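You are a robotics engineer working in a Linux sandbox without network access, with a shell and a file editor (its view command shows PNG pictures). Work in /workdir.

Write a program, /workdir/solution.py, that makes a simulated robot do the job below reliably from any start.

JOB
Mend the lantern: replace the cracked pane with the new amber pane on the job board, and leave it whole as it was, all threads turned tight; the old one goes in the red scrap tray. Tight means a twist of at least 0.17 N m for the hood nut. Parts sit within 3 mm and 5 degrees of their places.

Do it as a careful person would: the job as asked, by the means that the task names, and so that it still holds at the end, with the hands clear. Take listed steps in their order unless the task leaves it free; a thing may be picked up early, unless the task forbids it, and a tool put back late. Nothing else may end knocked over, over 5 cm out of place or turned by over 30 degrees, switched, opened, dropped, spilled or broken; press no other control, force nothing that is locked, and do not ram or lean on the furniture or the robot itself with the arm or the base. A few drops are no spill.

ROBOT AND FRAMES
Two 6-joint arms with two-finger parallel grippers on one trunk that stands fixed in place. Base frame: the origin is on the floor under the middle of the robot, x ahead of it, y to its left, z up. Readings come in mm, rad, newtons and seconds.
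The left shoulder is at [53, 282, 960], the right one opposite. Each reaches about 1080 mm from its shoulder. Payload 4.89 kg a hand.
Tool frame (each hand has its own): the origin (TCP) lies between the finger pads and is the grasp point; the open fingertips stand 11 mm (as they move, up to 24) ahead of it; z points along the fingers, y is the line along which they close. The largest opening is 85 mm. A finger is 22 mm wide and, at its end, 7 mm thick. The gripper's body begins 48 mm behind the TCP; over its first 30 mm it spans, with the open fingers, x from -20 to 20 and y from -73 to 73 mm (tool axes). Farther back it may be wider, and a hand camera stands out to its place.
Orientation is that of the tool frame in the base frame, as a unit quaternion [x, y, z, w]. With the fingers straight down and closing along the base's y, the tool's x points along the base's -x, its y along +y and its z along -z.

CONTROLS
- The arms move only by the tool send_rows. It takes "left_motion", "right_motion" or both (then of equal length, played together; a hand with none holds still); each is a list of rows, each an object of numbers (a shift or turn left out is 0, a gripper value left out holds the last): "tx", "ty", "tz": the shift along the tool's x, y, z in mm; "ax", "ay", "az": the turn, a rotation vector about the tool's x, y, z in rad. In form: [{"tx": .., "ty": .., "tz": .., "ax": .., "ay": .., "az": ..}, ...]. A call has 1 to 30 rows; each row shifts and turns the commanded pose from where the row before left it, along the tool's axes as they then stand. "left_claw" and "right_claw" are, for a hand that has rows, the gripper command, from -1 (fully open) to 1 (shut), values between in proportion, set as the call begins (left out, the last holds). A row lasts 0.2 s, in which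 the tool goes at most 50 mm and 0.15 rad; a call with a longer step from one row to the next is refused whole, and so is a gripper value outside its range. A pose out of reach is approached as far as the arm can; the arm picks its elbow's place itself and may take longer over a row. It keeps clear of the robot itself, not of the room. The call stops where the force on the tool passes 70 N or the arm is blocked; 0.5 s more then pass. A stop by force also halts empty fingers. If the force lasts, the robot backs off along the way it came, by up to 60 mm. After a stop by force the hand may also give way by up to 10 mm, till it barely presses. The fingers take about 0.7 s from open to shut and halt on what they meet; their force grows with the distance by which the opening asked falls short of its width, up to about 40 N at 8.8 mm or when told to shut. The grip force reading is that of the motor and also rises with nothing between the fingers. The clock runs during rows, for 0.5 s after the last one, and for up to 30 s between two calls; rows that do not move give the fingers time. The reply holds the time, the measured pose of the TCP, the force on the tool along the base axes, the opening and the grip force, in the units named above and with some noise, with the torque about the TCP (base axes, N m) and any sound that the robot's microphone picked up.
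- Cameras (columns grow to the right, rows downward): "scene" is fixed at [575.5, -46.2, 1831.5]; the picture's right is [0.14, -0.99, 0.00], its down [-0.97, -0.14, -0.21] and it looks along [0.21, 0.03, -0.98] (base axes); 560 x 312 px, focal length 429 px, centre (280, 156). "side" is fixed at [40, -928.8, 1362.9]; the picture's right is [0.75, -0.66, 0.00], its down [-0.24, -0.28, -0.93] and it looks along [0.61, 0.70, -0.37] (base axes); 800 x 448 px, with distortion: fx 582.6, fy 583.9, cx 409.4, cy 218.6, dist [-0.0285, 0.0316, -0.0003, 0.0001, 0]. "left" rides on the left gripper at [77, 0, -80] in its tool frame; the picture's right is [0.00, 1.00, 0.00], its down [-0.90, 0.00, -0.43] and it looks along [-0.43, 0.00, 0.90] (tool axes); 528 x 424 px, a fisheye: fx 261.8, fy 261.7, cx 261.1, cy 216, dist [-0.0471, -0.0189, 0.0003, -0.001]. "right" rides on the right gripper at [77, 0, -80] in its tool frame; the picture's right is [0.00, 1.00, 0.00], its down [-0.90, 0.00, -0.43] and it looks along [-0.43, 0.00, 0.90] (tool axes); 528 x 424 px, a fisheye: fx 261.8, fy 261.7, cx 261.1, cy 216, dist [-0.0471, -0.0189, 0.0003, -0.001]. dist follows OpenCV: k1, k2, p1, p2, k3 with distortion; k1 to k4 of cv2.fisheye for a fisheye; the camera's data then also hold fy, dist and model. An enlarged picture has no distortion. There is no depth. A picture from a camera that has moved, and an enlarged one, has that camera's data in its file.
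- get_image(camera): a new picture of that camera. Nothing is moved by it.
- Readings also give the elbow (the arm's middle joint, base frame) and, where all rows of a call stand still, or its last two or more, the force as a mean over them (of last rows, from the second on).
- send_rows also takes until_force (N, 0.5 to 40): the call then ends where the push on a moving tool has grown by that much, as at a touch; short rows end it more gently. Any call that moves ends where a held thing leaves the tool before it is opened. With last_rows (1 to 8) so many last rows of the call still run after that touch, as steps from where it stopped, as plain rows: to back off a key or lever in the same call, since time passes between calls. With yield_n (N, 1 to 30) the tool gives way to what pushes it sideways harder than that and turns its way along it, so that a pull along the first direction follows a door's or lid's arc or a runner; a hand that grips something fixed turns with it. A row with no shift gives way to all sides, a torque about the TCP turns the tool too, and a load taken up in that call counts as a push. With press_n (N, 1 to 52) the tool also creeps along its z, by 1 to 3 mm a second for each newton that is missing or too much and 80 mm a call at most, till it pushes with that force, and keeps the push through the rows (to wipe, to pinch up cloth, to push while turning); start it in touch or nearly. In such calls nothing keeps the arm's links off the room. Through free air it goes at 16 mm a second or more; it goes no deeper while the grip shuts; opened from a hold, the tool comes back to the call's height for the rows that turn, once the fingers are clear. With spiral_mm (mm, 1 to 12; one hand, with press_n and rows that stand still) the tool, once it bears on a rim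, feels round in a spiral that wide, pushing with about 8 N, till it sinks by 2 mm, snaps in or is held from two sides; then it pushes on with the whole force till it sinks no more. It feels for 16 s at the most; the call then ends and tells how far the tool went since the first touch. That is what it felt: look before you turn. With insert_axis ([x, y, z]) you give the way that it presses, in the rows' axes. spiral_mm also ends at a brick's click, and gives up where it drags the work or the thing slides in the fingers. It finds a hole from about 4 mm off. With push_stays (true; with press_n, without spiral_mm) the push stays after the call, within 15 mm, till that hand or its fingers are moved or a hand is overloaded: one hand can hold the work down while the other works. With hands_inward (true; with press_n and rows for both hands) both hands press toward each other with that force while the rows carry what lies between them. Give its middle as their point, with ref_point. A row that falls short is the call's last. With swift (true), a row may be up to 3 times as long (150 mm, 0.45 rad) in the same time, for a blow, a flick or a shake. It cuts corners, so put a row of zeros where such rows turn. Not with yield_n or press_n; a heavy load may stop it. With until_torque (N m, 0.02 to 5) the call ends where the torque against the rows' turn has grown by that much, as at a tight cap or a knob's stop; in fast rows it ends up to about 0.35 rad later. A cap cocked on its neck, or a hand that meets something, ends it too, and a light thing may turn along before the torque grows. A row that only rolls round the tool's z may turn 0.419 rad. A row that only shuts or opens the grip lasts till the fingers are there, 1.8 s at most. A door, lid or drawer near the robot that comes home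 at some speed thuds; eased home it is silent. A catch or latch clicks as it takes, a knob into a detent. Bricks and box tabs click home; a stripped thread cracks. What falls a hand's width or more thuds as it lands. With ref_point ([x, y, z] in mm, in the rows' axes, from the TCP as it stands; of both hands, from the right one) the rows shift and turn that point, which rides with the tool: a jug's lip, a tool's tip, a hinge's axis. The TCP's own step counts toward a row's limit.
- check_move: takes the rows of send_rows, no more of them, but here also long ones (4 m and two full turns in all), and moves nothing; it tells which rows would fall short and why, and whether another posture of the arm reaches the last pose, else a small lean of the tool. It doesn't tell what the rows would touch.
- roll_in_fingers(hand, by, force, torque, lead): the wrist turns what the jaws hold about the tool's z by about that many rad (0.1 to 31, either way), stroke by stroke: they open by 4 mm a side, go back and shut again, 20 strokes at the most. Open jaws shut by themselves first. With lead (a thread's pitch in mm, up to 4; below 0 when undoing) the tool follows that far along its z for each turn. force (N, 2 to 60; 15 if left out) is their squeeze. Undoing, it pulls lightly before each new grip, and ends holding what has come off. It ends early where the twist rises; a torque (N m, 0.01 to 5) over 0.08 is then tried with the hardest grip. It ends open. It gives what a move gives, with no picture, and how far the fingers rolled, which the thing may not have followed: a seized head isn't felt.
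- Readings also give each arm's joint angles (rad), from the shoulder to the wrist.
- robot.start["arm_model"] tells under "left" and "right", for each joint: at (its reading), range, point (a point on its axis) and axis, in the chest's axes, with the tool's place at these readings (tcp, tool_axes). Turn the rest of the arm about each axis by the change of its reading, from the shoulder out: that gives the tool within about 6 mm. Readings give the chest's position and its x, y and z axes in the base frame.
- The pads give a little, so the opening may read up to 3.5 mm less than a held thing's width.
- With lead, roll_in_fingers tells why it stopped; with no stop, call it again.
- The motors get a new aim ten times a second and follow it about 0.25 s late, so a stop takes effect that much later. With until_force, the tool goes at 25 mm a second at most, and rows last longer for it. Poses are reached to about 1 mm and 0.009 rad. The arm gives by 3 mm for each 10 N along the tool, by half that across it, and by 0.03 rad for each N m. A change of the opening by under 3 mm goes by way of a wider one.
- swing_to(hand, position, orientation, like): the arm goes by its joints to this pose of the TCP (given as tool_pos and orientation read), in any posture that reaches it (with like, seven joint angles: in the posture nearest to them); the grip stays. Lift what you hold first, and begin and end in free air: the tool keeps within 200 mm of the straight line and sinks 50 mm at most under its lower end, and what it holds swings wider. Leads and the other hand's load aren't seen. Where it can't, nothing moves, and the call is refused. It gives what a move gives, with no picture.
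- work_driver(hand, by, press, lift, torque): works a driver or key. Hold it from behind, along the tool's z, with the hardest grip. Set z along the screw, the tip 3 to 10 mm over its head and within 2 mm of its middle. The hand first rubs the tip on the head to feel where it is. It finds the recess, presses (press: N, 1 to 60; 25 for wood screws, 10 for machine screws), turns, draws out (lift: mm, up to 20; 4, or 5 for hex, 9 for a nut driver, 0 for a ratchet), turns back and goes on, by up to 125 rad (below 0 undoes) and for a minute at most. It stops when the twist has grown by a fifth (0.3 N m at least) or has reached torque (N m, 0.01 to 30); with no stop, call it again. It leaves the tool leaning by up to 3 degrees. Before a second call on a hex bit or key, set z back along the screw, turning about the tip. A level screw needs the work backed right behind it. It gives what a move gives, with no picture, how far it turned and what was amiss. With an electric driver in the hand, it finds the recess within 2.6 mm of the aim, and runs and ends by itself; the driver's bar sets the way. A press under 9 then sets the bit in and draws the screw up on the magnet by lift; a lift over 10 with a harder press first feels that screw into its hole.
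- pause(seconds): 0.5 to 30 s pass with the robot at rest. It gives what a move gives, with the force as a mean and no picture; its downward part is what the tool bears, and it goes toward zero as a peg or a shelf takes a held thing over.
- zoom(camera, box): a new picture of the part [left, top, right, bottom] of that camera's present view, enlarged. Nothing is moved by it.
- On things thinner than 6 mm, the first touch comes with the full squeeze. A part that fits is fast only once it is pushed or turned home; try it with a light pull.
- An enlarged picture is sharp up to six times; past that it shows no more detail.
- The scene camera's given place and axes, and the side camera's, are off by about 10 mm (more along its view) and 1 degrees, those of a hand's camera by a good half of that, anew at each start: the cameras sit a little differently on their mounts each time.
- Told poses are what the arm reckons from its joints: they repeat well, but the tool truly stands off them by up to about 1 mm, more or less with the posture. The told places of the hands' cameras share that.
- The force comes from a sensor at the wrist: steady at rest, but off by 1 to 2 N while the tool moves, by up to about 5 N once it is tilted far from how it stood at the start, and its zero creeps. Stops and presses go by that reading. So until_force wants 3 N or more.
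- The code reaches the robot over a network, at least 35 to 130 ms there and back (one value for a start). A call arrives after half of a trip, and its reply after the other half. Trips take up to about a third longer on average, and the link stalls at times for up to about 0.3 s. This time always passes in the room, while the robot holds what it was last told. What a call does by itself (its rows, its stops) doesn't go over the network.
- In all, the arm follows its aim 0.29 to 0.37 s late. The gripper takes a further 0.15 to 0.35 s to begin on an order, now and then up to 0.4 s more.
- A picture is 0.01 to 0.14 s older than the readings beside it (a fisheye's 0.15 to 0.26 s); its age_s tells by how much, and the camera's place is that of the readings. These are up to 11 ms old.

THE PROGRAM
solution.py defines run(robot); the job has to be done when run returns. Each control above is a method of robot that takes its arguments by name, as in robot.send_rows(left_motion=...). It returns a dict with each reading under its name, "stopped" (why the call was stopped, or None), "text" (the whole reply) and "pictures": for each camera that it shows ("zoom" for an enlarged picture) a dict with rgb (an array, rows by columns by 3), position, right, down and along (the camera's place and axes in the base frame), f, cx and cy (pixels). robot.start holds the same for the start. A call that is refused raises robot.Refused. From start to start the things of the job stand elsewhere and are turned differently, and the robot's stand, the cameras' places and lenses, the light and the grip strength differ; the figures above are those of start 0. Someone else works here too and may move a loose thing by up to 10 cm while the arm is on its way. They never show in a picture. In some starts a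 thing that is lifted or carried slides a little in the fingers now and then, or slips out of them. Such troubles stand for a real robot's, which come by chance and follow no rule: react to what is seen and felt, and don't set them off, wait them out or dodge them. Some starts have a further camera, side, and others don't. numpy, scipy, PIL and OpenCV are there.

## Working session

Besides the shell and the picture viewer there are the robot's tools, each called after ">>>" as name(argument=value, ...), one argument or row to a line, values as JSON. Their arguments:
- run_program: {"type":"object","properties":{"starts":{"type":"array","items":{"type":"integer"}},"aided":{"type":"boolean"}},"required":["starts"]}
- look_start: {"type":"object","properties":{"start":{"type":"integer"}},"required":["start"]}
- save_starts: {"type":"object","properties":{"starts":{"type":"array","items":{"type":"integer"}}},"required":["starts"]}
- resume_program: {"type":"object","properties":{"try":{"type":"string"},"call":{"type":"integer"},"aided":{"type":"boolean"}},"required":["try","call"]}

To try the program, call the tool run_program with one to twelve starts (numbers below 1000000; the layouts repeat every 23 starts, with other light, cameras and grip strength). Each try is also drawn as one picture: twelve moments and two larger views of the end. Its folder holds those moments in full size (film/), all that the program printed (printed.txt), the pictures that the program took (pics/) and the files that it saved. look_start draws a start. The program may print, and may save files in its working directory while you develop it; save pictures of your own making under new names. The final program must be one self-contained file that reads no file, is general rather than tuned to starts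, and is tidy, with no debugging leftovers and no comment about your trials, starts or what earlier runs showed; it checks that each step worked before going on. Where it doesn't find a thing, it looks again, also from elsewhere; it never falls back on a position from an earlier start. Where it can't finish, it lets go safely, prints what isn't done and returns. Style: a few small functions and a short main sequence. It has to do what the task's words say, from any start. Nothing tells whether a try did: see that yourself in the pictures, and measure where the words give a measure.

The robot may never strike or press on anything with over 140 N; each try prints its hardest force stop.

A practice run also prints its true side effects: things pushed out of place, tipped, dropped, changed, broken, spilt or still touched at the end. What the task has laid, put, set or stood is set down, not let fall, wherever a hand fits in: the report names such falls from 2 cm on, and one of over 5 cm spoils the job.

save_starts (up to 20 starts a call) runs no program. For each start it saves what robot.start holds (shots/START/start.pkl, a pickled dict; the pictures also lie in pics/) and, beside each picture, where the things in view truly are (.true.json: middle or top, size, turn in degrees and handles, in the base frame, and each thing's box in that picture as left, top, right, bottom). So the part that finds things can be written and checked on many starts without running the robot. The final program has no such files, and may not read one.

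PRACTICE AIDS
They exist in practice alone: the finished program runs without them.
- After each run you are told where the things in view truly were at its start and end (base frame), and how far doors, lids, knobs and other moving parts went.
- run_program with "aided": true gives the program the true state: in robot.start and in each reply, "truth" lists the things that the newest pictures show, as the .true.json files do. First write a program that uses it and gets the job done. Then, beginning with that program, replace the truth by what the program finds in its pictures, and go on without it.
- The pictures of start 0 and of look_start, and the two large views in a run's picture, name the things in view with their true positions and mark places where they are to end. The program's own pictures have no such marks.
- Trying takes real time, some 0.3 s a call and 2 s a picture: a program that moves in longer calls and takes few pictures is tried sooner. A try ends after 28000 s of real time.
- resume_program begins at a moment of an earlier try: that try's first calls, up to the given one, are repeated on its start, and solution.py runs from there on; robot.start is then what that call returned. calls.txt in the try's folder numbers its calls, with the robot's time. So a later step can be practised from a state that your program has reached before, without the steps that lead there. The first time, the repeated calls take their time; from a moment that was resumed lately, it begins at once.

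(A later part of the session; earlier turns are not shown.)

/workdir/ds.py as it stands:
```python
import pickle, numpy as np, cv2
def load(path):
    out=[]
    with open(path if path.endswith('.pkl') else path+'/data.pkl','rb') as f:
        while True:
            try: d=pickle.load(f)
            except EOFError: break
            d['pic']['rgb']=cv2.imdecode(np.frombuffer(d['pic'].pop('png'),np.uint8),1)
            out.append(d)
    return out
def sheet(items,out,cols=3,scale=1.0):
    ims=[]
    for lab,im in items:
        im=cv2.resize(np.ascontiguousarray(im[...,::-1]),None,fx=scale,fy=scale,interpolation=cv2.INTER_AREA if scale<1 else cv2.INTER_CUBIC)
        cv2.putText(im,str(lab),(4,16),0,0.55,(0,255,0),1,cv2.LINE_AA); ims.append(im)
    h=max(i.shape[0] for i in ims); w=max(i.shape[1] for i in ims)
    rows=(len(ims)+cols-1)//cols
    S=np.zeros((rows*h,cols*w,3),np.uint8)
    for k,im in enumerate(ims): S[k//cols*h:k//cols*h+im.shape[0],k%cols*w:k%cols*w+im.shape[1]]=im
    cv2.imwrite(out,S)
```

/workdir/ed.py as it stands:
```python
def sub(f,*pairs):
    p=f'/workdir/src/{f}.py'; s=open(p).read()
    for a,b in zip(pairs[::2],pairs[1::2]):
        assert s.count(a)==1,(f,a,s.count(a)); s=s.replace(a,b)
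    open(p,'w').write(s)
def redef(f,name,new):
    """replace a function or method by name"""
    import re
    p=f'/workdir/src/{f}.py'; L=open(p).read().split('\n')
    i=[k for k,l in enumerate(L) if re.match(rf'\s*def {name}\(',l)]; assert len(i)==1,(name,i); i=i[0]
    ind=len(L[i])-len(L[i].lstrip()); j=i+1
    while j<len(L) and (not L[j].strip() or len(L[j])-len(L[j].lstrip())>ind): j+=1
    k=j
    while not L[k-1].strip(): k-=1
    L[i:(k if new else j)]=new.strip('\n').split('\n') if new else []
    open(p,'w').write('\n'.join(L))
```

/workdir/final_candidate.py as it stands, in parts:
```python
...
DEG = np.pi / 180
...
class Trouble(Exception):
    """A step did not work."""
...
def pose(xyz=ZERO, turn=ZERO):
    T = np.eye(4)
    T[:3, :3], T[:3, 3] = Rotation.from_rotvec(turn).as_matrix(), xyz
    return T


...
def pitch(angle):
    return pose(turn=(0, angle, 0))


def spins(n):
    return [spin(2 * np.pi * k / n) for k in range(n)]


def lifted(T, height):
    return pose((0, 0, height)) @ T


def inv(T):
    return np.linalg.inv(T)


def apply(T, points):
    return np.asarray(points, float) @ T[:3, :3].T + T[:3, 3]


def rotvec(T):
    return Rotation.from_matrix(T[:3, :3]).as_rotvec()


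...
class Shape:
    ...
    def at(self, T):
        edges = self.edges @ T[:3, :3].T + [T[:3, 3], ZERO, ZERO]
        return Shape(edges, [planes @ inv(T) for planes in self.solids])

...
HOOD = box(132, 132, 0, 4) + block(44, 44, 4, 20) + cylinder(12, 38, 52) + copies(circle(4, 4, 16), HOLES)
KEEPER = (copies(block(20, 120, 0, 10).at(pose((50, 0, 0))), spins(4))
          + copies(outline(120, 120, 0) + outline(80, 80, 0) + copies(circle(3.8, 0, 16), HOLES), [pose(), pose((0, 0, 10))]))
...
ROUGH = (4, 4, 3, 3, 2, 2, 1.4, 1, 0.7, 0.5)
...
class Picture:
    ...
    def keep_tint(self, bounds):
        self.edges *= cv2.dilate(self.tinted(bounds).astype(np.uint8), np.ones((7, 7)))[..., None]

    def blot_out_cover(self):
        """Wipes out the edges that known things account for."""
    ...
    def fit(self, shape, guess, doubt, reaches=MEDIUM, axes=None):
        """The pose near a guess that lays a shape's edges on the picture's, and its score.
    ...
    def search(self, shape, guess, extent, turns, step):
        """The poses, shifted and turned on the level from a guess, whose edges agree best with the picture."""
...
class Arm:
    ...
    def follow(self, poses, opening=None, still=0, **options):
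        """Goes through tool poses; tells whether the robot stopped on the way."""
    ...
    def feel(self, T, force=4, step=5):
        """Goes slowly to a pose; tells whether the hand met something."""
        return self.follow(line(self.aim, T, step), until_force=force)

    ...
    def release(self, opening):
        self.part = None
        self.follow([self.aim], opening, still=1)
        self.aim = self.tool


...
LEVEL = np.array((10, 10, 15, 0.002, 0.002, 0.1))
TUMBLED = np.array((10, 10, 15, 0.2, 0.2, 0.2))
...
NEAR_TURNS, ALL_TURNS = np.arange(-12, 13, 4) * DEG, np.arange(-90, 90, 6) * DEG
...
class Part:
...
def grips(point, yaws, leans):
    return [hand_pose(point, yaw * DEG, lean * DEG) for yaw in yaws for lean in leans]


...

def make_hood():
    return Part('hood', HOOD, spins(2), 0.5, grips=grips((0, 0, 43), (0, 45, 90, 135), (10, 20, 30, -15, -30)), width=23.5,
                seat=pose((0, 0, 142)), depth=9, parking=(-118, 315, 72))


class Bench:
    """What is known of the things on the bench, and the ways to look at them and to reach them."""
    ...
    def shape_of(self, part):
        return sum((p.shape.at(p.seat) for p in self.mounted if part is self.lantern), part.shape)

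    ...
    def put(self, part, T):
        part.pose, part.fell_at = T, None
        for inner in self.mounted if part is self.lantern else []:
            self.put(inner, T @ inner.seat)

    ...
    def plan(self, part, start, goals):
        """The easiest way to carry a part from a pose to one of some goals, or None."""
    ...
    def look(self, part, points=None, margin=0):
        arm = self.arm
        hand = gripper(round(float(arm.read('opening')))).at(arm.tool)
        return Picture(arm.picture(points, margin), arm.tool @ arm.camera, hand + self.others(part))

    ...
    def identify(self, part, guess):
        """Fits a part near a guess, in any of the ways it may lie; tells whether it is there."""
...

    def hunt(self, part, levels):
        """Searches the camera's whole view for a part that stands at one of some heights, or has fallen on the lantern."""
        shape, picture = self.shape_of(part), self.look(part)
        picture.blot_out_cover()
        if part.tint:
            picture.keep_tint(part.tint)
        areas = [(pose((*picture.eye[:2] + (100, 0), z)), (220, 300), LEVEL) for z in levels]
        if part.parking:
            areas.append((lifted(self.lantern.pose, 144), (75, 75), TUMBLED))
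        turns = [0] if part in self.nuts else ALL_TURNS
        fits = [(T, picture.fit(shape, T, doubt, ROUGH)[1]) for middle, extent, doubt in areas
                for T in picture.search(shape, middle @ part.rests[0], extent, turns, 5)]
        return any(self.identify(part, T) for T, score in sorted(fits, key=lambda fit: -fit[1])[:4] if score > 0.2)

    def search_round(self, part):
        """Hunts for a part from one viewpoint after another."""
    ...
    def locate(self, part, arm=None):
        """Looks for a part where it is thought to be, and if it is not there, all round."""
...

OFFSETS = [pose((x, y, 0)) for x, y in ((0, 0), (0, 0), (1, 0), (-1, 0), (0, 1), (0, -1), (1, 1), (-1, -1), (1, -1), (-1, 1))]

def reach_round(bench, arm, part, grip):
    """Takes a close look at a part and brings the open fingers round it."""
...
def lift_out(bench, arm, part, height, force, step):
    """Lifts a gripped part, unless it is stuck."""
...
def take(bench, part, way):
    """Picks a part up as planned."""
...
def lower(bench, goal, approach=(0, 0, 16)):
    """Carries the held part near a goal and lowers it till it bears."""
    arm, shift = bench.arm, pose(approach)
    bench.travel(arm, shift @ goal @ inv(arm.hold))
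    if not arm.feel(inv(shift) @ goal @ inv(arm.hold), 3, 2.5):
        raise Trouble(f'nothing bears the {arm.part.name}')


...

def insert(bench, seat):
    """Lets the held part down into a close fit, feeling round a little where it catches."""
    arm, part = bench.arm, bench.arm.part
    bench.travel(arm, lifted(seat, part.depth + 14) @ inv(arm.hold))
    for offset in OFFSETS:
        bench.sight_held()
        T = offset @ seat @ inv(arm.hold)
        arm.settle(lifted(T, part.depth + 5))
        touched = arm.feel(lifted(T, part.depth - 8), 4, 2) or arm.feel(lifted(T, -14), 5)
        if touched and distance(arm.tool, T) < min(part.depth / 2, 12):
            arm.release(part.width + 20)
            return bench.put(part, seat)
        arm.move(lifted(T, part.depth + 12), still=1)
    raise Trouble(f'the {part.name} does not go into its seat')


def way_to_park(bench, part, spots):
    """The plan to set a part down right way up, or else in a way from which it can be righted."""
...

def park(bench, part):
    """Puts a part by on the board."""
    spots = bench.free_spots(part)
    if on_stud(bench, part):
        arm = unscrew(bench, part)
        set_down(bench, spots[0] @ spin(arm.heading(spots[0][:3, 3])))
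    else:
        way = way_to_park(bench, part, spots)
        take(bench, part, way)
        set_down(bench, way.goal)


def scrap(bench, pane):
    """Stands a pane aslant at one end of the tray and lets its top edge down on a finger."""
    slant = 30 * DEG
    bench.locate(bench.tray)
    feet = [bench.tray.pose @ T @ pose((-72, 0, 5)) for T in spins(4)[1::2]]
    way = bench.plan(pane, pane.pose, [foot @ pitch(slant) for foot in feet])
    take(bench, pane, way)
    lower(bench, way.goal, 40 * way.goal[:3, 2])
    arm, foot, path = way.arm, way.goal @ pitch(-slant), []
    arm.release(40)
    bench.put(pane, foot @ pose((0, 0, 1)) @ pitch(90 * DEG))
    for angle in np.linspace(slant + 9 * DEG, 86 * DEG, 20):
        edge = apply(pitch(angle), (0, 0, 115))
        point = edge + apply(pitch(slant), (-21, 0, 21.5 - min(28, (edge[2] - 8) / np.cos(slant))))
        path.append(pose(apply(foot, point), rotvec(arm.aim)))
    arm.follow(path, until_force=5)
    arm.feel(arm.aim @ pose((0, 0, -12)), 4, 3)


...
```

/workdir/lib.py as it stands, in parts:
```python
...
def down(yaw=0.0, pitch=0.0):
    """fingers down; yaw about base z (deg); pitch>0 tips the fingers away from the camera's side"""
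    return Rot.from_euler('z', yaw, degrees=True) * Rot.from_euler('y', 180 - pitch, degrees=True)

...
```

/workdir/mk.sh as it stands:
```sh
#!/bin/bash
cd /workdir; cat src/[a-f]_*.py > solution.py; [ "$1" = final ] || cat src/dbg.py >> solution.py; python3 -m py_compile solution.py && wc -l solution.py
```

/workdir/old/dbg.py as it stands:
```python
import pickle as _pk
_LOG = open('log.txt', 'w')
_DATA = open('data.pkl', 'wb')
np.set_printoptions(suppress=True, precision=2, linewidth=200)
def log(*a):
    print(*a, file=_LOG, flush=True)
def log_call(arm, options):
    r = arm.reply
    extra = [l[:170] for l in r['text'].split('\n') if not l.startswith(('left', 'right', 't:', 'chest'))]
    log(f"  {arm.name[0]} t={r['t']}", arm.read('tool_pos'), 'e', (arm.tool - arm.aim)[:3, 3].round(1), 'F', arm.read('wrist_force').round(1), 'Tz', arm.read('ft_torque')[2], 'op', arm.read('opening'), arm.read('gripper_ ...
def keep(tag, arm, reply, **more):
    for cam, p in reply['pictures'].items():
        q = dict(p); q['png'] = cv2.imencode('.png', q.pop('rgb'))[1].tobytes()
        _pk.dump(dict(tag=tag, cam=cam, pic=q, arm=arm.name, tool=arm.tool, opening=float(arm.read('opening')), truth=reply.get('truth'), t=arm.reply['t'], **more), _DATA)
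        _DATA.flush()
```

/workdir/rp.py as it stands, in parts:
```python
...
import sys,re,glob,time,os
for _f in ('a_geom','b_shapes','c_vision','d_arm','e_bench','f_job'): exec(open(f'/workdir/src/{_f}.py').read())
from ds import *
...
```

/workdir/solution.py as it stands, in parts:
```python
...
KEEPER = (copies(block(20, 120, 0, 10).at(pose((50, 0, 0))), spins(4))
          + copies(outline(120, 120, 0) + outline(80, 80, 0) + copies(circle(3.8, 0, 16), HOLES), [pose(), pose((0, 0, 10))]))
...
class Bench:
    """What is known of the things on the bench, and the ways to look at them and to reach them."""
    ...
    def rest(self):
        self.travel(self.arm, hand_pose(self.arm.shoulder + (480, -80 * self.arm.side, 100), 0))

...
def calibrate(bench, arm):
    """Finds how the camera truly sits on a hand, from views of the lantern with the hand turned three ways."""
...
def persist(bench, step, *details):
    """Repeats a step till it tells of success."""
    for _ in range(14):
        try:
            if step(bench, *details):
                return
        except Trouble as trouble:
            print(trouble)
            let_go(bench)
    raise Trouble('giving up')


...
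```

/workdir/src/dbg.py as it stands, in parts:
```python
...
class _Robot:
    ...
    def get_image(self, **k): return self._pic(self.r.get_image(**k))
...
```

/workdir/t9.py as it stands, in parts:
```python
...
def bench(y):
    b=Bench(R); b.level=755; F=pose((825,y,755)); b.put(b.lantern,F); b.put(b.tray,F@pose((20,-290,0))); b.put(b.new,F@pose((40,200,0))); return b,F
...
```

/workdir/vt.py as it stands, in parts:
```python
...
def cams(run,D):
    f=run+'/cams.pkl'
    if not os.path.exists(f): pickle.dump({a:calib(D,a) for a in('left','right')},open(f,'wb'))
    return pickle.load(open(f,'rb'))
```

View /workdir/v/a.png

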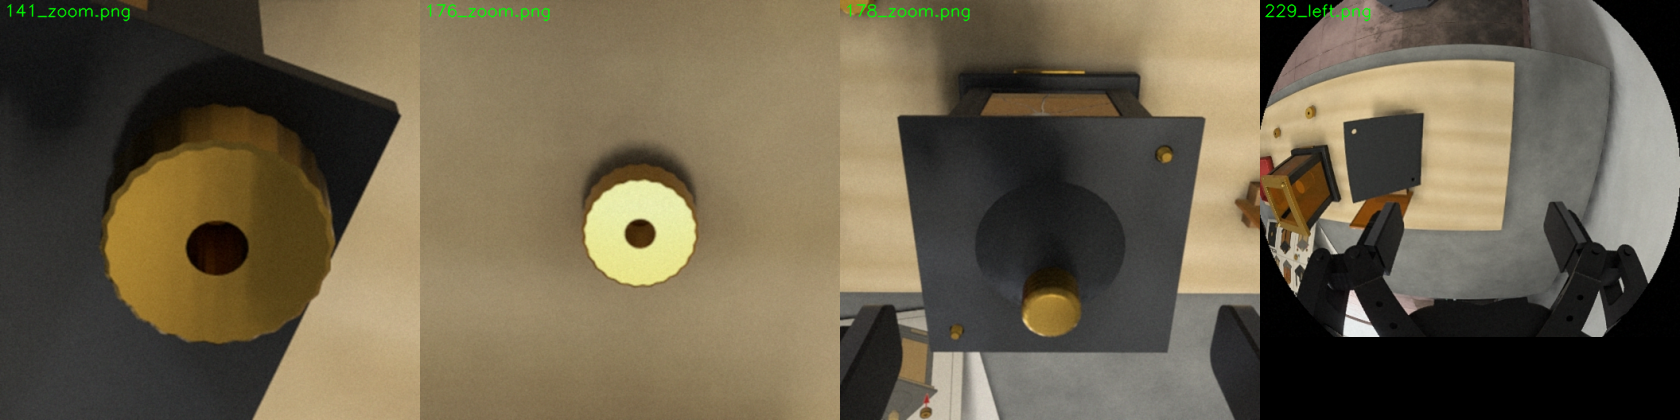

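```bash
cd /workdir && cp -r src old/src_035 && cat > e27.py <<'E'
from ed import *
sub('b_shapes', "KEEPER = (", "ON_EDGE = pose((2, 0, 66)) @ pitch(-90 * DEG)  # the hood, standing like a pane\nKEEPER = (")
redef('e_bench','make_hood','''
def make_hood():
    rests = (pose(), *(T @ pose((0, 0, 47)) @ pitch(-138 * DEG) for T in spins(2)))
    holds = grips((0, 0, 43), (0, 45, 90, 135), (10, 20, 30, -15, -30))
    return Part('hood', HOOD, spins(2), 0.5, None, rests, holds, 23.5, pose((0, 0, 142)), 9, (-118, 315, 72))
''')
redef('e_bench','hunt','''
    def hunt(self, part, levels):
        """Searches the camera's whole view for a part that lies at one of some heights, or has fallen on the lantern."""
        shape, picture = self.shape_of(part), self.look(part)
        picture.blot_out_cover()
        if part.tint:
            picture.keep_tint(part.tint)
        rests, turns = (part.rests[:1], [0]) if part in self.nuts else (part.rests, ALL_TURNS)
        areas = [(pose((*picture.eye[:2] + (100, 0), z)) @ rest, (220, 300), LEVEL) for z in levels for rest in rests]
        if part.parking:
            areas.append((lifted(self.lantern.pose, 144), (75, 75), TUMBLED))
        fits = [(T, picture.fit(shape, T, doubt, ROUGH)[1]) for middle, extent, doubt in areas
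                for T in picture.search(shape, middle, extent, turns, 5)]
        return any(self.identify(part, T) for T, score in sorted(fits, key=lambda fit: -fit[1])[:4] if score > 0.2)
''')
sub('f_job', "OFFSETS = [", "SLANT = 30 * DEG\nOFFSETS = [",
'''    else:
        way = way_to_park(bench, part, spots)
''','''    elif part is bench.hood and part.pose[2, 2] < 0:
        turn_over(bench, part, spots)
    else:
        way = way_to_park(bench, part, spots)
''',
"def insert(bench, seat):", '''def lay_down(bench, goal, length):
    """Stands the held plate aslant on its lower edge and lets its top edge down on a finger; gives its pose then."""
    arm, foot, path = bench.arm, goal @ pitch(-SLANT), []
    lower(bench, goal, 40 * goal[:3, 2])
    arm.release(40)
    for angle in np.linspace(SLANT + 9 * DEG, 86 * DEG, 20):
        edge = apply(pitch(angle), (0, 0, length))
        point = edge + apply(pitch(SLANT), (-21, 0, 21.5 - min(28, (edge[2] - 8) / np.cos(SLANT))))
        path.append(pose(apply(foot, point), rotvec(arm.aim)))
    arm.follow(path, until_force=5)
    arm.feel(arm.aim @ pose((0, 0, -12)), 4, 3)
    return foot @ pose((0, 0, 1)) @ pitch(90 * DEG)


def insert(bench, seat):''',
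"def park(bench, part):", '''def turn_over(bench, hood, spots):
    """Pinches the raised edge of the overturned hood, so that it hangs from the fingers, and lays it down."""
    lying = max((hood.pose @ T for T in spins(4)), key=lambda T: T[2, 0]) @ inv(ON_EDGE)
    holds = grips((0, 0, 114), (90, -90), (0, 15, -15))
    plate, hood.pose = Part(hood.name, HOOD.at(ON_EDGE), [pose()], 0.5, grips=holds, width=24, pose=lying), None
    goals = [spot @ T @ pose((-66, 0, 1)) @ pitch(SLANT) for spot in spots for T in spins(4)]
    for angle in np.array((24, 36, 48)) * DEG:
        hanging = pose((0, 0, 122)) @ pitch(angle) @ pose((0, 0, -122))
        if way := bench.plan(plate, lying @ hanging, goals):
            reach_round(bench, way.arm, plate, hanging @ way.grip)
            way.arm.follow([way.arm.aim], opening=0)
            plate.width, way.arm.hold = 4, inv(way.grip)
            lift_out(bench, way.arm, plate, 60, 25, 5)
            return bench.put(hood, lay_down(bench, way.goal, 132) @ ON_EDGE)
    raise Trouble('no hand can get at the overturned hood')


def park(bench, part):''')
redef('f_job','scrap','''
def scrap(bench, pane):
    bench.locate(bench.tray)
    way = bench.plan(pane, pane.pose, [bench.tray.pose @ T @ pose((-72, 0, 5)) @ pitch(SLANT) for T in spins(4)[1::2]])
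    take(bench, pane, way)
    bench.put(pane, lay_down(bench, way.goal, 115))
''')
E
python3 e27.py && ./mk.sh && python3 - <<'E'
from ds import *
import numpy as np
np.set_printoptions(suppress=True,precision=2)
import glob
for r in sorted(glob.glob('runs/034_*'))[:3]:
    D=load(r); d=D[-1]
    print(r,d['board'],{k:(None if v is None else (v[:3,3].round(0).tolist(), round(float(np.degrees(np.arctan2(-v[0,1],v[1,1])))))) for k,v in D[40]['poses'].items()})
E
cat runs/035_start130/pics/001_*.json | head -40; ls runs/035_start130/pics | head -40
```

```text
1249 solution.py
runs/034_start116 755.2126124726545 {'board': ([795.0, -1.0, 755.0], 0), 'lantern': ([825.0, -1.0, 755.0], 0), 'scrap tray': ([845.0, -290.0, 755.0], 0), 'new pane': ([866.0, 199.0, 755.0], 0), 'cracked pane': ([845.0, -362.0, 761.0], 90), 'keeper': ([708.0, 148.0, 755.0], 180), 'hood': ([708.0, 315.0, 755.0], 180), 'near nut': ([687.0, 30.0, 755.0], -21), 'far nut': ([710.0, -128.0, 755.0], 13)}
runs/034_start117 754.5353169942694 {'board': ([795.0, 1.0, 755.0], 0), 'lantern': ([826.0, -1.0, 755.0], 1), 'scrap tray': ([846.0, -293.0, 755.0], 0), 'new pane': ([866.0, 200.0, 755.0], 1), 'cracked pane': ([776.0, -2.0, 770.0], -179), 'keeper': ([707.0, 149.0, 755.0], 180), 'hood': ([710.0, 313.0, 755.0], -180), 'near nut': ([686.0, 29.0, 755.0], -22), 'far nut': ([712.0, -130.0, 755.0], 13)}
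runs/034_start118 755.6509972349193 {'board': ([795.0, 51.0, 756.0], 0), 'lantern': ([826.0, 48.0, 756.0], 0), 'scrap tray': ([846.0, -240.0, 756.0], 0), 'new pane': ([866.0, 250.0, 756.0], 0), 'cracked pane': ([776.0, 48.0, 771.0], -180), 'keeper': ([708.0, 201.0, 756.0], -180), 'hood': ([709.0, 365.0, 756.0], 0), 'near nut': ([686.0, 80.0, 756.0], -1), 'far nut': ([711.0, -80.0, 756.0], 9)}
000_left.json
000_left.png
000_right.json
000_right.png
000_scene.json
000_scene.png
000_side.json
000_side.png
003_left.json
003_left.png
005_zoom.json
005_zoom.png
008_zoom.json
008_zoom.png
010_zoom.json
010_zoom.png
013_zoom.json
013_zoom.png
016_zoom.json
016_zoom.png
025_left.json
025_left.png
028_left.json
028_left.png
029_zoom.json
029_zoom.png
034_zoom.json
034_zoom.png
036_zoom.json
036_zoom.png
039_zoom.json
039_zoom.png
042_zoom.json
042_zoom.png
046_right.json
046_right.png
048_right.json
048_right.png
049_zoom.json
049_zoom.pngcat: 'runs/035_start130/pics/001_*.json': No such file or directory
```

```bash
cd /workdir && cat > h130.py <<'E'

def _setup(robot, cams=None):
    global CLOSED
    robot.start = dict(robot.start, pictures={n: robot.r.get_image(camera=n)['pictures'][n] for n in ('left', 'right')})
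    bench = Bench(robot); near, far = bench.nuts
    bench.arm = bench.arms[0]; bench.level = 755.0
    bench.mounted = [bench.old, bench.keeper]
    bench.put(bench.lantern, pose((825, -50, 755))); bench.board.pose = pose((795, -50, 755)); bench.tray.pose = pose((845, -340, 755))
    bench.new.pose = pose((865, 150, 755)); near.pose = pose((687, -20, 755)); far.pose = pose((711, -181, 755))
    bench.arm.release(85)
    if cams:
        for a in bench.arms: a.camera = np.array(cams[a.name])
    else:
        keep, CLOSED = CLOSED, KEEPER.at(bench.keeper.seat)
        for a in bench.arms[::-1]:
            bench.put(bench.lantern, pose((825, -50, 755)))
            calibrate(bench, a)
        CLOSED = keep
        print({a.name: a.camera.round(5).tolist() for a in bench.arms}, bench.lantern.pose[:3, 3])
    return bench


def _run(robot):
    bench = _setup(robot)
    bench.hood.pose = pose((707, 265, 755)); bench.hood.fell_at = pose((707, 265, 950))
    try:
        persist(bench, work_on, bench.hood, park, is_off)
    except Trouble as t: print(t)
    bench.rest()
E
./mk.sh; cat h130.py >> solution.py; sed -i 's/for _ in range(14)/for _ in range(3)/' solution.py
```

```text
1249 solution.py
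```

>>> resume_program(
  try="035_start130",
  call=158,
)

```text
start 130: the program ran to its end; ended at 491 s after 54 calls; force stops 0; side effects: none; picture: runs/036_start130/film.png
truly, at the start (base frame, mm): amber pane middle [865.0, 150.0, 812.0], turned -90.0 degrees; amber pane middle [825.0, -100.0, 828.0], turned 0.0 degrees; amber pane middle [825.0, 0.0, 828.0], turned 0.0 degrees; brass keeper middle [825.0, -50.0, 892.0], turned -90.0 degrees; lantern hood middle [825.0, -50.0, 923.0], turned -90.0 degrees; hood nut middle [775.0, 0.0, 908.0], turned -90.0 degrees; hood nut middle [875.0, -100.0, 908.0], turned -90.0 degrees; cracked pane middle [775.0, -50.0, 828.0], turned -90.0 degrees; red scrap tray top [845.0, -340.0, 759.0], turned -90.0 degrees; scrap tray middle [845.0, -340.0, 770.0], turned -90.0 degrees
truly, at the end (base frame, mm): amber pane middle [865.0, 150.0, 812.0], turned -90.0 degrees; amber pane middle [825.0, -100.0, 828.0], turned 0.0 degrees; amber pane middle [875.0, -50.0, 828.0], turned -90.0 degrees; amber pane middle [825.0, 0.0, 828.0], turned 0.0 degrees; brass keeper middle [826.0, -51.0, 892.0], turned -90.0 degrees; lantern hood middle [848.0, 283.0, 781.0], turned -90.0 degrees; hood nut middle [687.0, -20.0, 762.0], turned -177.0 degrees; hood nut middle [711.0, -181.0, 762.0], turned -48.0 degrees; cracked pane middle [775.0, -50.0, 828.0], turned -90.0 degrees; red scrap tray top [845.0, -340.0, 759.0], turned -90.0 degrees; scrap tray middle [845.0, -340.0, 770.0], turned -90.0 degrees
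{'left': [[0.01672, -0.89876, -0.43812, 73.25349], [0.99985, 0.01313, 0.01123, -6.13326], [-0.00435, -0.43824, 0.89885, -81.85014], [0.0, 0.0, 0.0, 1.0]], 'right': [[0.01067, -0.90524, -0.42477, 80.54836], [0.99994, 0.00844, 0.00714, -3.90233], [-0.00288, -0.42482, 0.90527, -80.95526], [0.0, 0.0, 0.0, 1.0]]} [825.99 -49.79 755.  ]
the left arm was stopped: stopped in row 2 (left hand): the arm was blocked (hand on something outside); the commanded pose is now the measured one
t 491.3 pics 19 cpu 26
```

```bash
cd /workdir && cut -c1-220 runs/036_start130/log.txt | tail -n +18
```

```text
  cal #7 0.81 0.80 0.36 0.45
    l t=408.0 n=25 [739.9, -20.3, 1023.3] F [-0.2, 0.2, 0.7] Tz 0.02 op 85.2 {'t_claw': -1.0} 
  cal #8 0.80 0.80 0.80 0.58
  calibrated left [-6.5  2.7 -0.5 -0.5  0.6 -0.6] [826.  -49.8 755.    0.    0.    1.1] 
== park hood
    l t=411.9 n=14 [674.7, 264.0, 1003.3] F [-0.2, 0.1, -0.1] Tz 0.01 op 85.2 {'t_claw': -1.0} 
  (hunt #8 0.80 0.80 0.80
  identify hood False #9 0.20 0.19 0.19 0.19 [707. 265. 755.   0.   0.   0.] -> [707. 265. 755.   0.   0.   0.] 
    l t=415.2 n=5 [674.7, 263.9, 1003.3] F [-0.1, 0.3, -0.1] Tz 0.01 op 85.2 {'t_claw': -1.0} 
  (hunt #10 0.33 0.32 0.31 0.30
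  identify hood False #11 0.34 0.32 0.32 0.29 [796.6 162.3 755.    0.    0.  -78. ] -> [707. 265. 755.   0.   0.   0.] 
  (hunt #11 0.34 0.32 0.32 0.29
  identify hood False #12 0.26 0.26 0.26 0.26 [ 761.6  537.3  802.    96.6 -107.3   37.1] -> [707. 265. 755.   0.   0.   0.] 
  (hunt #12 0.26 0.26 0.26 0.26
  identify hood False #13 0.28 0.28 0.28 0.28 [ 716.6  542.3  802.   102.8 -102.8   39.5] -> [707. 265. 755.   0.   0.   0.] 
  (hunt #13 0.28 0.28 0.28 0.28
  identify hood False #14 0.16 0.16 0.16 0.16 [ 666.6  532.3  802.    96.6 -107.3   37.1] -> [707. 265. 755.   0.   0.   0.] 
  hunt hood False #14 0.16 0.16 0.16 0.16
    l t=429.7 n=8 [794.5, 170.5, 1003.0] F [-0.9, 0.0, 0.6] Tz 0.01 op 85.2 {'t_claw': -1.0} 
  (hunt #15 0.76 0.76 0.46 0.39
  identify hood True #16 0.92 0.92 0.92 0.92 [ 776.4  168.9  802.    96.6 -107.3   37.1] -> [ 776.1  169.   802.    -8.8 -165.9   63.3] 
  hunt hood True #16 0.92 0.92 0.92 0.92
    l t=440.4 n=7 [735.6, 265.0, 1003.2] F [0.6, -0.5, 0.8] Tz 0.01 op 85.2 {'t_claw': -1.0} 
  spot hood 17 [ 26. 343.   0.]
    l t=444.2 n=8 [769.7, 121.6, 947.1] F [-1.8, 0.7, 1.4] Tz -0.07 op 40.0 {'t_claw': 0.06} 
    l t=446.7 n=5 [769.7, 121.9, 912.8] F [-1.1, 0.8, 1.9] Tz -0.03 op 40.0 {'_force': 8.0} 
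  sight hood True #18 0.53 [780.8 217.  756.6  35.3 -39.1  78.7] 
    l t=449.3 n=3 [769.9, 122.0, 881.1] F [-1.8, 1.1, 2.6] Tz -0.07 op 40.0 {'_force': 8.0} 
    l t=450.7 n=3 [770.5, 122.0, 881.1] F [-1.7, 1.7, 2.0] Tz -0.07 op 40.0  
    l t=452.8 n=7 [771.1, 122.4, 846.8] F [-1.8, 1.3, 1.8] Tz -0.07 op 40.0 {'_force': 4.0} 
    l t=454.4 n=1 [771.7, 123.1, 849.3] F [-0.6, 3.3, 6.2] Tz -0.22 op 12.1 {'t_claw': 1.0} 
    l t=457.8 n=13 [771.5, 122.3, 906.4] F [-2.6, 1.2, -1.4] Tz -0.15 op 4.0 {'_force': 25.0} 
    l t=462.1 n=18 [851.2, 313.5, 1036.3] F [1.5, 0.4, -3.8] Tz -0.09 op 4.0  
    l t=468.5 n=13 [851.4, 313.2, 906.0] F [0.9, -1.8, -3.1] Tz -0.05 op 4.0 {'_force': 8.0} ['the left forearm leant on something, up to 4 N']
    l t=470.1 n=30 [851.3, 309.6, 900.7] F [1.7, -1.0, -2.7] Tz -0.11 op 4.0 {'_force': 3.0} ['stopped in row 5 (left hand): the force on the tool changed by as much as was asked; the commanded pose now li']
    l t=471.9 n=2 [851.0, 310.3, 900.8] F [1.0, -0.5, -0.5] Tz -0.07 op 40.0 {'t_claw': 0.06} 
    l t=476.4 n=20 [851.3, 311.6, 836.7] F [1.1, -1.9, -1.3] Tz -0.13 op 41.2 {'_force': 5.0} ['the left forearm leant on something, up to 54 N', 'hardest press of base, trunk or arm so far: 53 N', 'stopped in row 11 (le
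    l t=478.0 n=4 [850.7, 313.2, 841.3] F [1.1, -1.5, -2.5] Tz -0.09 op 40.0 {'_force': 4.0} ['the left forearm leant on something, up to 57 N', 'hardest press of base, trunk or arm so far: 57 N']
    l t=478.9 n=10 [850.2, 313.5, 850.0] F [2.3, -1.2, -3.0] Tz -0.16 op 83.7 {'t_claw': -1.0} ['the left forearm leant on something, up to 61 N', 'hardest press of base, trunk or arm so far: 57 N', 'stops so far: 1', 's
TROUBLE the left arm was stopped: stopped in row 2 (left hand): the arm was blocked (hand on something outside); the commanded pose is now the measured one
    l t=480.1 n=2 [850.3, 313.6, 849.3] F [1.2, -0.7, -2.0] Tz -0.09 op 85.2 {'t_claw': -1.0} ['the left forearm leant on something, up to 12 N', 'hardest press of base, trunk or arm so far: 57 N', 'stops so far: 1']
    l t=484.8 n=9 [850.7, 313.8, 946.5] F [0.9, -1.6, -0.8] Tz -0.06 op 85.2 {'_force': 15.0} ['the left forearm leant on something, up to 9 N', 'hardest press of base, trunk or arm so far: 57 N', 'stops so far: 1']
    l t=487.1 n=8 [822.8, 293.8, 1002.5] F [-0.1, -0.4, -0.5] Tz 0.0 op 85.2 {'t_claw': -1.0} ['hardest press of base, trunk or arm so far: 57 N', 'stops so far: 1']
  (hunt #18 0.53
  identify hood True #19 0.88 0.88 0.87 0.87 [852.  293.2 755.   -0.   -0.   90. ] -> [ 848.   283.6  755.1    0.1    0.  -179.3] 
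    l t=491.3 n=11 [540.4, 340.4, 1078.2] F [-0.5, -0.1, 0.7] Tz 0.0 op 85.2  ['hardest press of base, trunk or arm so far: 57 N', 'stops so far: 1']
```

View /workdir/runs/036_start130/film.png

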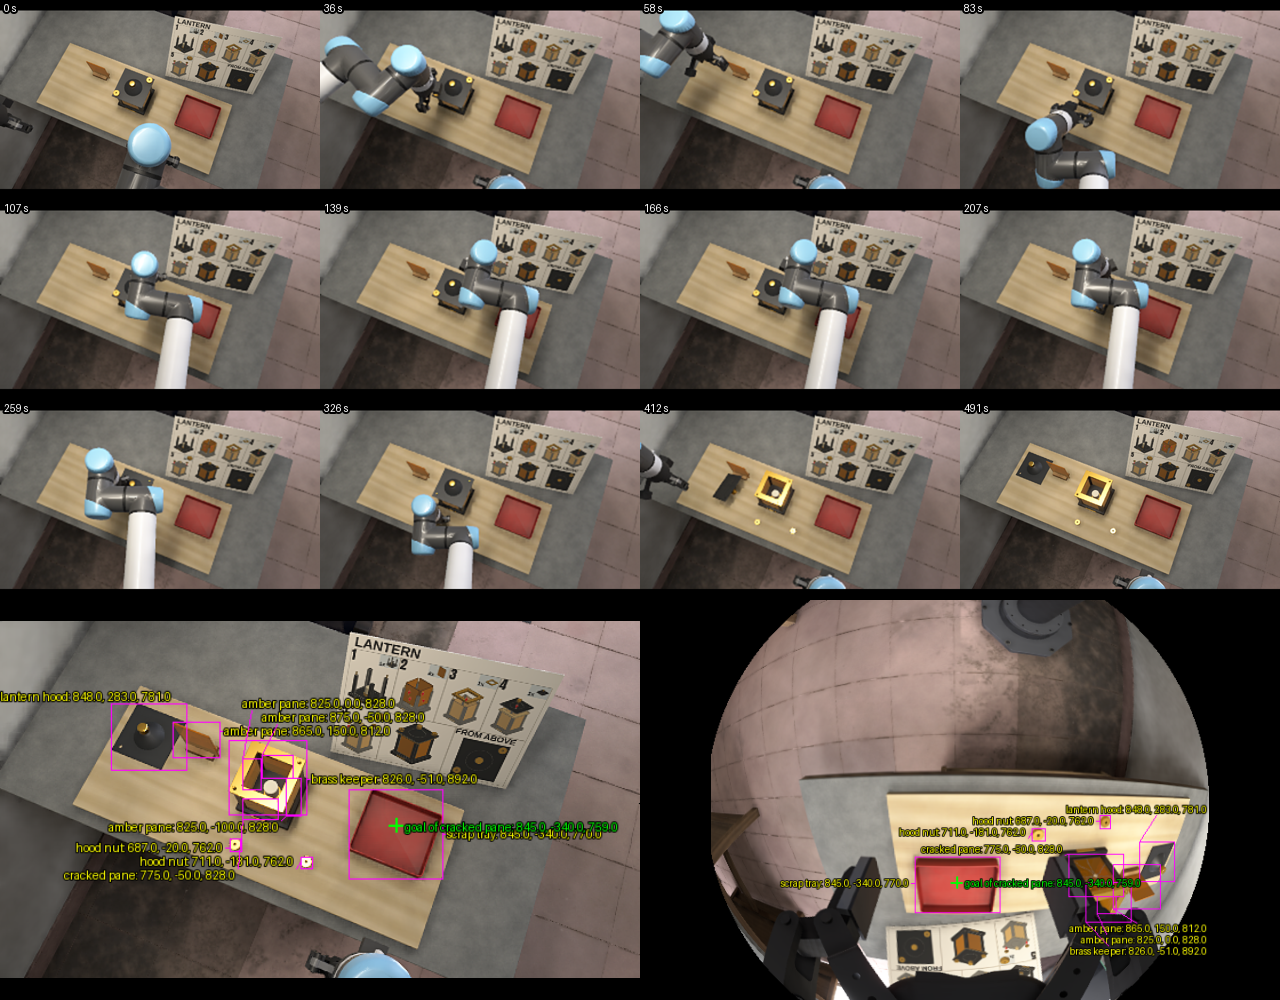

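```bash
cd /workdir && grep -l "leant" runs/*/log.txt runs/*/printed.txt runs/*/calls.txt 2>/dev/null; for f in $(grep -l "leant" runs/*/log.txt); do echo $f; grep leant $f | cut -c1-200 | head -3; done; ls runs/036_start130/film; python3 - <<'E'
import pickle
s=pickle.load(open('/workdir/shots/0/start.pkl','rb')) if __import__('os').path.exists('/workdir/shots/0/start.pkl') else None
if s: print(s['arm_model'])
E
```

```text
runs/018_start17/log.txt
runs/036_start130/log.txt
runs/018_start17/log.txt
    l t=576.1 n=10 [655.4, 618.9, 1003.0] F [-0.3, 0.0, -0.2] Tz -0.05 op 85.1 {'t_claw': -1.0} ['the left forearm leant on something, up to 94 N', 'hardest press of base, trunk or arm so far: 40 N', 
    l t=600.1 n=14 [681.1, 627.5, 1005.4] F [-0.1, -2.6, 2.2] Tz -0.02 op 85.1 {'t_claw': -1.0} ['the left forearm leant on something, up to 58 N', 'hardest press of base, trunk or arm so far: 40 N', 
    l t=601.2 n=2 [680.6, 627.5, 1004.8] F [-0.1, 0.3, 0.0] Tz -0.03 op 85.1 {'t_claw': -1.0} ['the left forearm leant on something, up to 19 N', 'hardest press of base, trunk or arm so far: 40 N', 's
runs/036_start130/log.txt
    l t=468.5 n=13 [851.4, 313.2, 906.0] F [0.9, -1.8, -3.1] Tz -0.05 op 4.0 {'_force': 8.0} ['the left forearm leant on something, up to 4 N']
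    l t=476.4 n=20 [851.3, 311.6, 836.7] F [1.1, -1.9, -1.3] Tz -0.13 op 41.2 {'_force': 5.0} ['the left forearm leant on something, up to 54 N', 'hardest press of base, trunk or arm so far: 53 N', 's
    l t=478.0 n=4 [850.7, 313.2, 841.3] F [1.1, -1.5, -2.5] Tz -0.09 op 40.0 {'_force': 4.0} ['the left forearm leant on something, up to 57 N', 'hardest press of base, trunk or arm so far: 57 N']
00_0s.png
01_36s.png
02_58s.png
03_83s.png
04_107s.png
05_139s.png
06_166s.png
07_207s.png
08_259s.png
09_326s.png
10_412s.png
11_491s.png
{'left': {'at': [0.04835, 0.25098, 0.0, 1.39801, 1.64934, 1.5708, 0.04765], 'range': [[-2.96706, 2.96706], [-1.65806, 1.95477], [0.0, 0.0], [0.03491, 2.86234], [-1.15192, 4.76475], [-2.96706, 2.96706], [-3.05433, 3.05433]], 'point': [[60.0, 420.0, 0.0], [53.3, 282.2, 0.0], [53.3, 282.2, 0.0], [165.1, 407.9, 411.7], [555.4, 389.0, 381.1], [549.3, 262.2, 381.1], [649.2, 257.4, 281.1]], 'axis': [[0.0, 0.0, -1.0], [0.0483, 0.9988, 0.0], [0.0, 0.0, 0.0], [0.0483, 0.9988, 0.0], [-0.0483, -0.9988, 0.0], [0.9988, -0.0483, 0.0004], [-0.0004, 0.0001, 1.0]], 'slides': [False, False, False, False, False, False, False], 'tcp': [649.3, 257.3, 139.1], 'tool_axes': [[-1.0, 0.0006, -0.0004], [0.0006, 1.0, -0.0001], [0.0004, -0.0001, -1.0]]}, 'right': {'at': [0.1309, -0.03892, 0.0, 1.59855, 1.55945, 1.57062, 0.13177], 'range': [[-2.96706, 2.96706], [-1.65806, 1.95477], [0.0, 0.0], [0.03491, 2.86234], [-1.15192, 4.76475], [-2.96706, 2.96706], [-3.05433, 3.05433]], 'point': [[60.0, -420.0, 0.0], [42.0, -283.2, 0.0], [42.0, -283.2, 0.0], [42.7, -415.2, 424.7], [431.3, -364.0, 429.0], [414.7, -238.1, 429.0], [513.9, -225.1, 329.0]], 'axis': [[0.0, 0.0, 1.0], [-0.1306, 0.9914, 0.0], [0.0, 0.0, 0.0], [-0.1306, 0.9914, 0.0], [0.1306, -0.9914, 0.0], [-0.9914, -0.1306, 0.0002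], [-0.0003, 0.0002, -1.0]], 'slides': [False, False, False, False, False, False, False], 'tcp': [513.8, -225.0, 187.0], 'tool_axes': [[-1.0, 0.0009, 0.0003], [0.0009, 1.0, 0.0002], [-0.0003, 0.0002, -1.0]]}}
```

```bash
cd /workdir && python3 - <<'E'
import cv2,glob
from ds import sheet
ims=[]
for f in ['runs/035_start130/pics/000_side.png','runs/035_start130/pics/000_scene.png','runs/035_start130/pics/000_left.png','runs/035_start130/pics/229_left.png']:
    im=cv2.imread(f)[...,::-1]
    s=760/max(im.shape[:2]); ims.append((f.split('/')[-1],cv2.resize(im,None,fx=s,fy=s,interpolation=cv2.INTER_AREA)))
sheet(ims[:12],'v/a.png',2)
E
```

```text
(no output)
```

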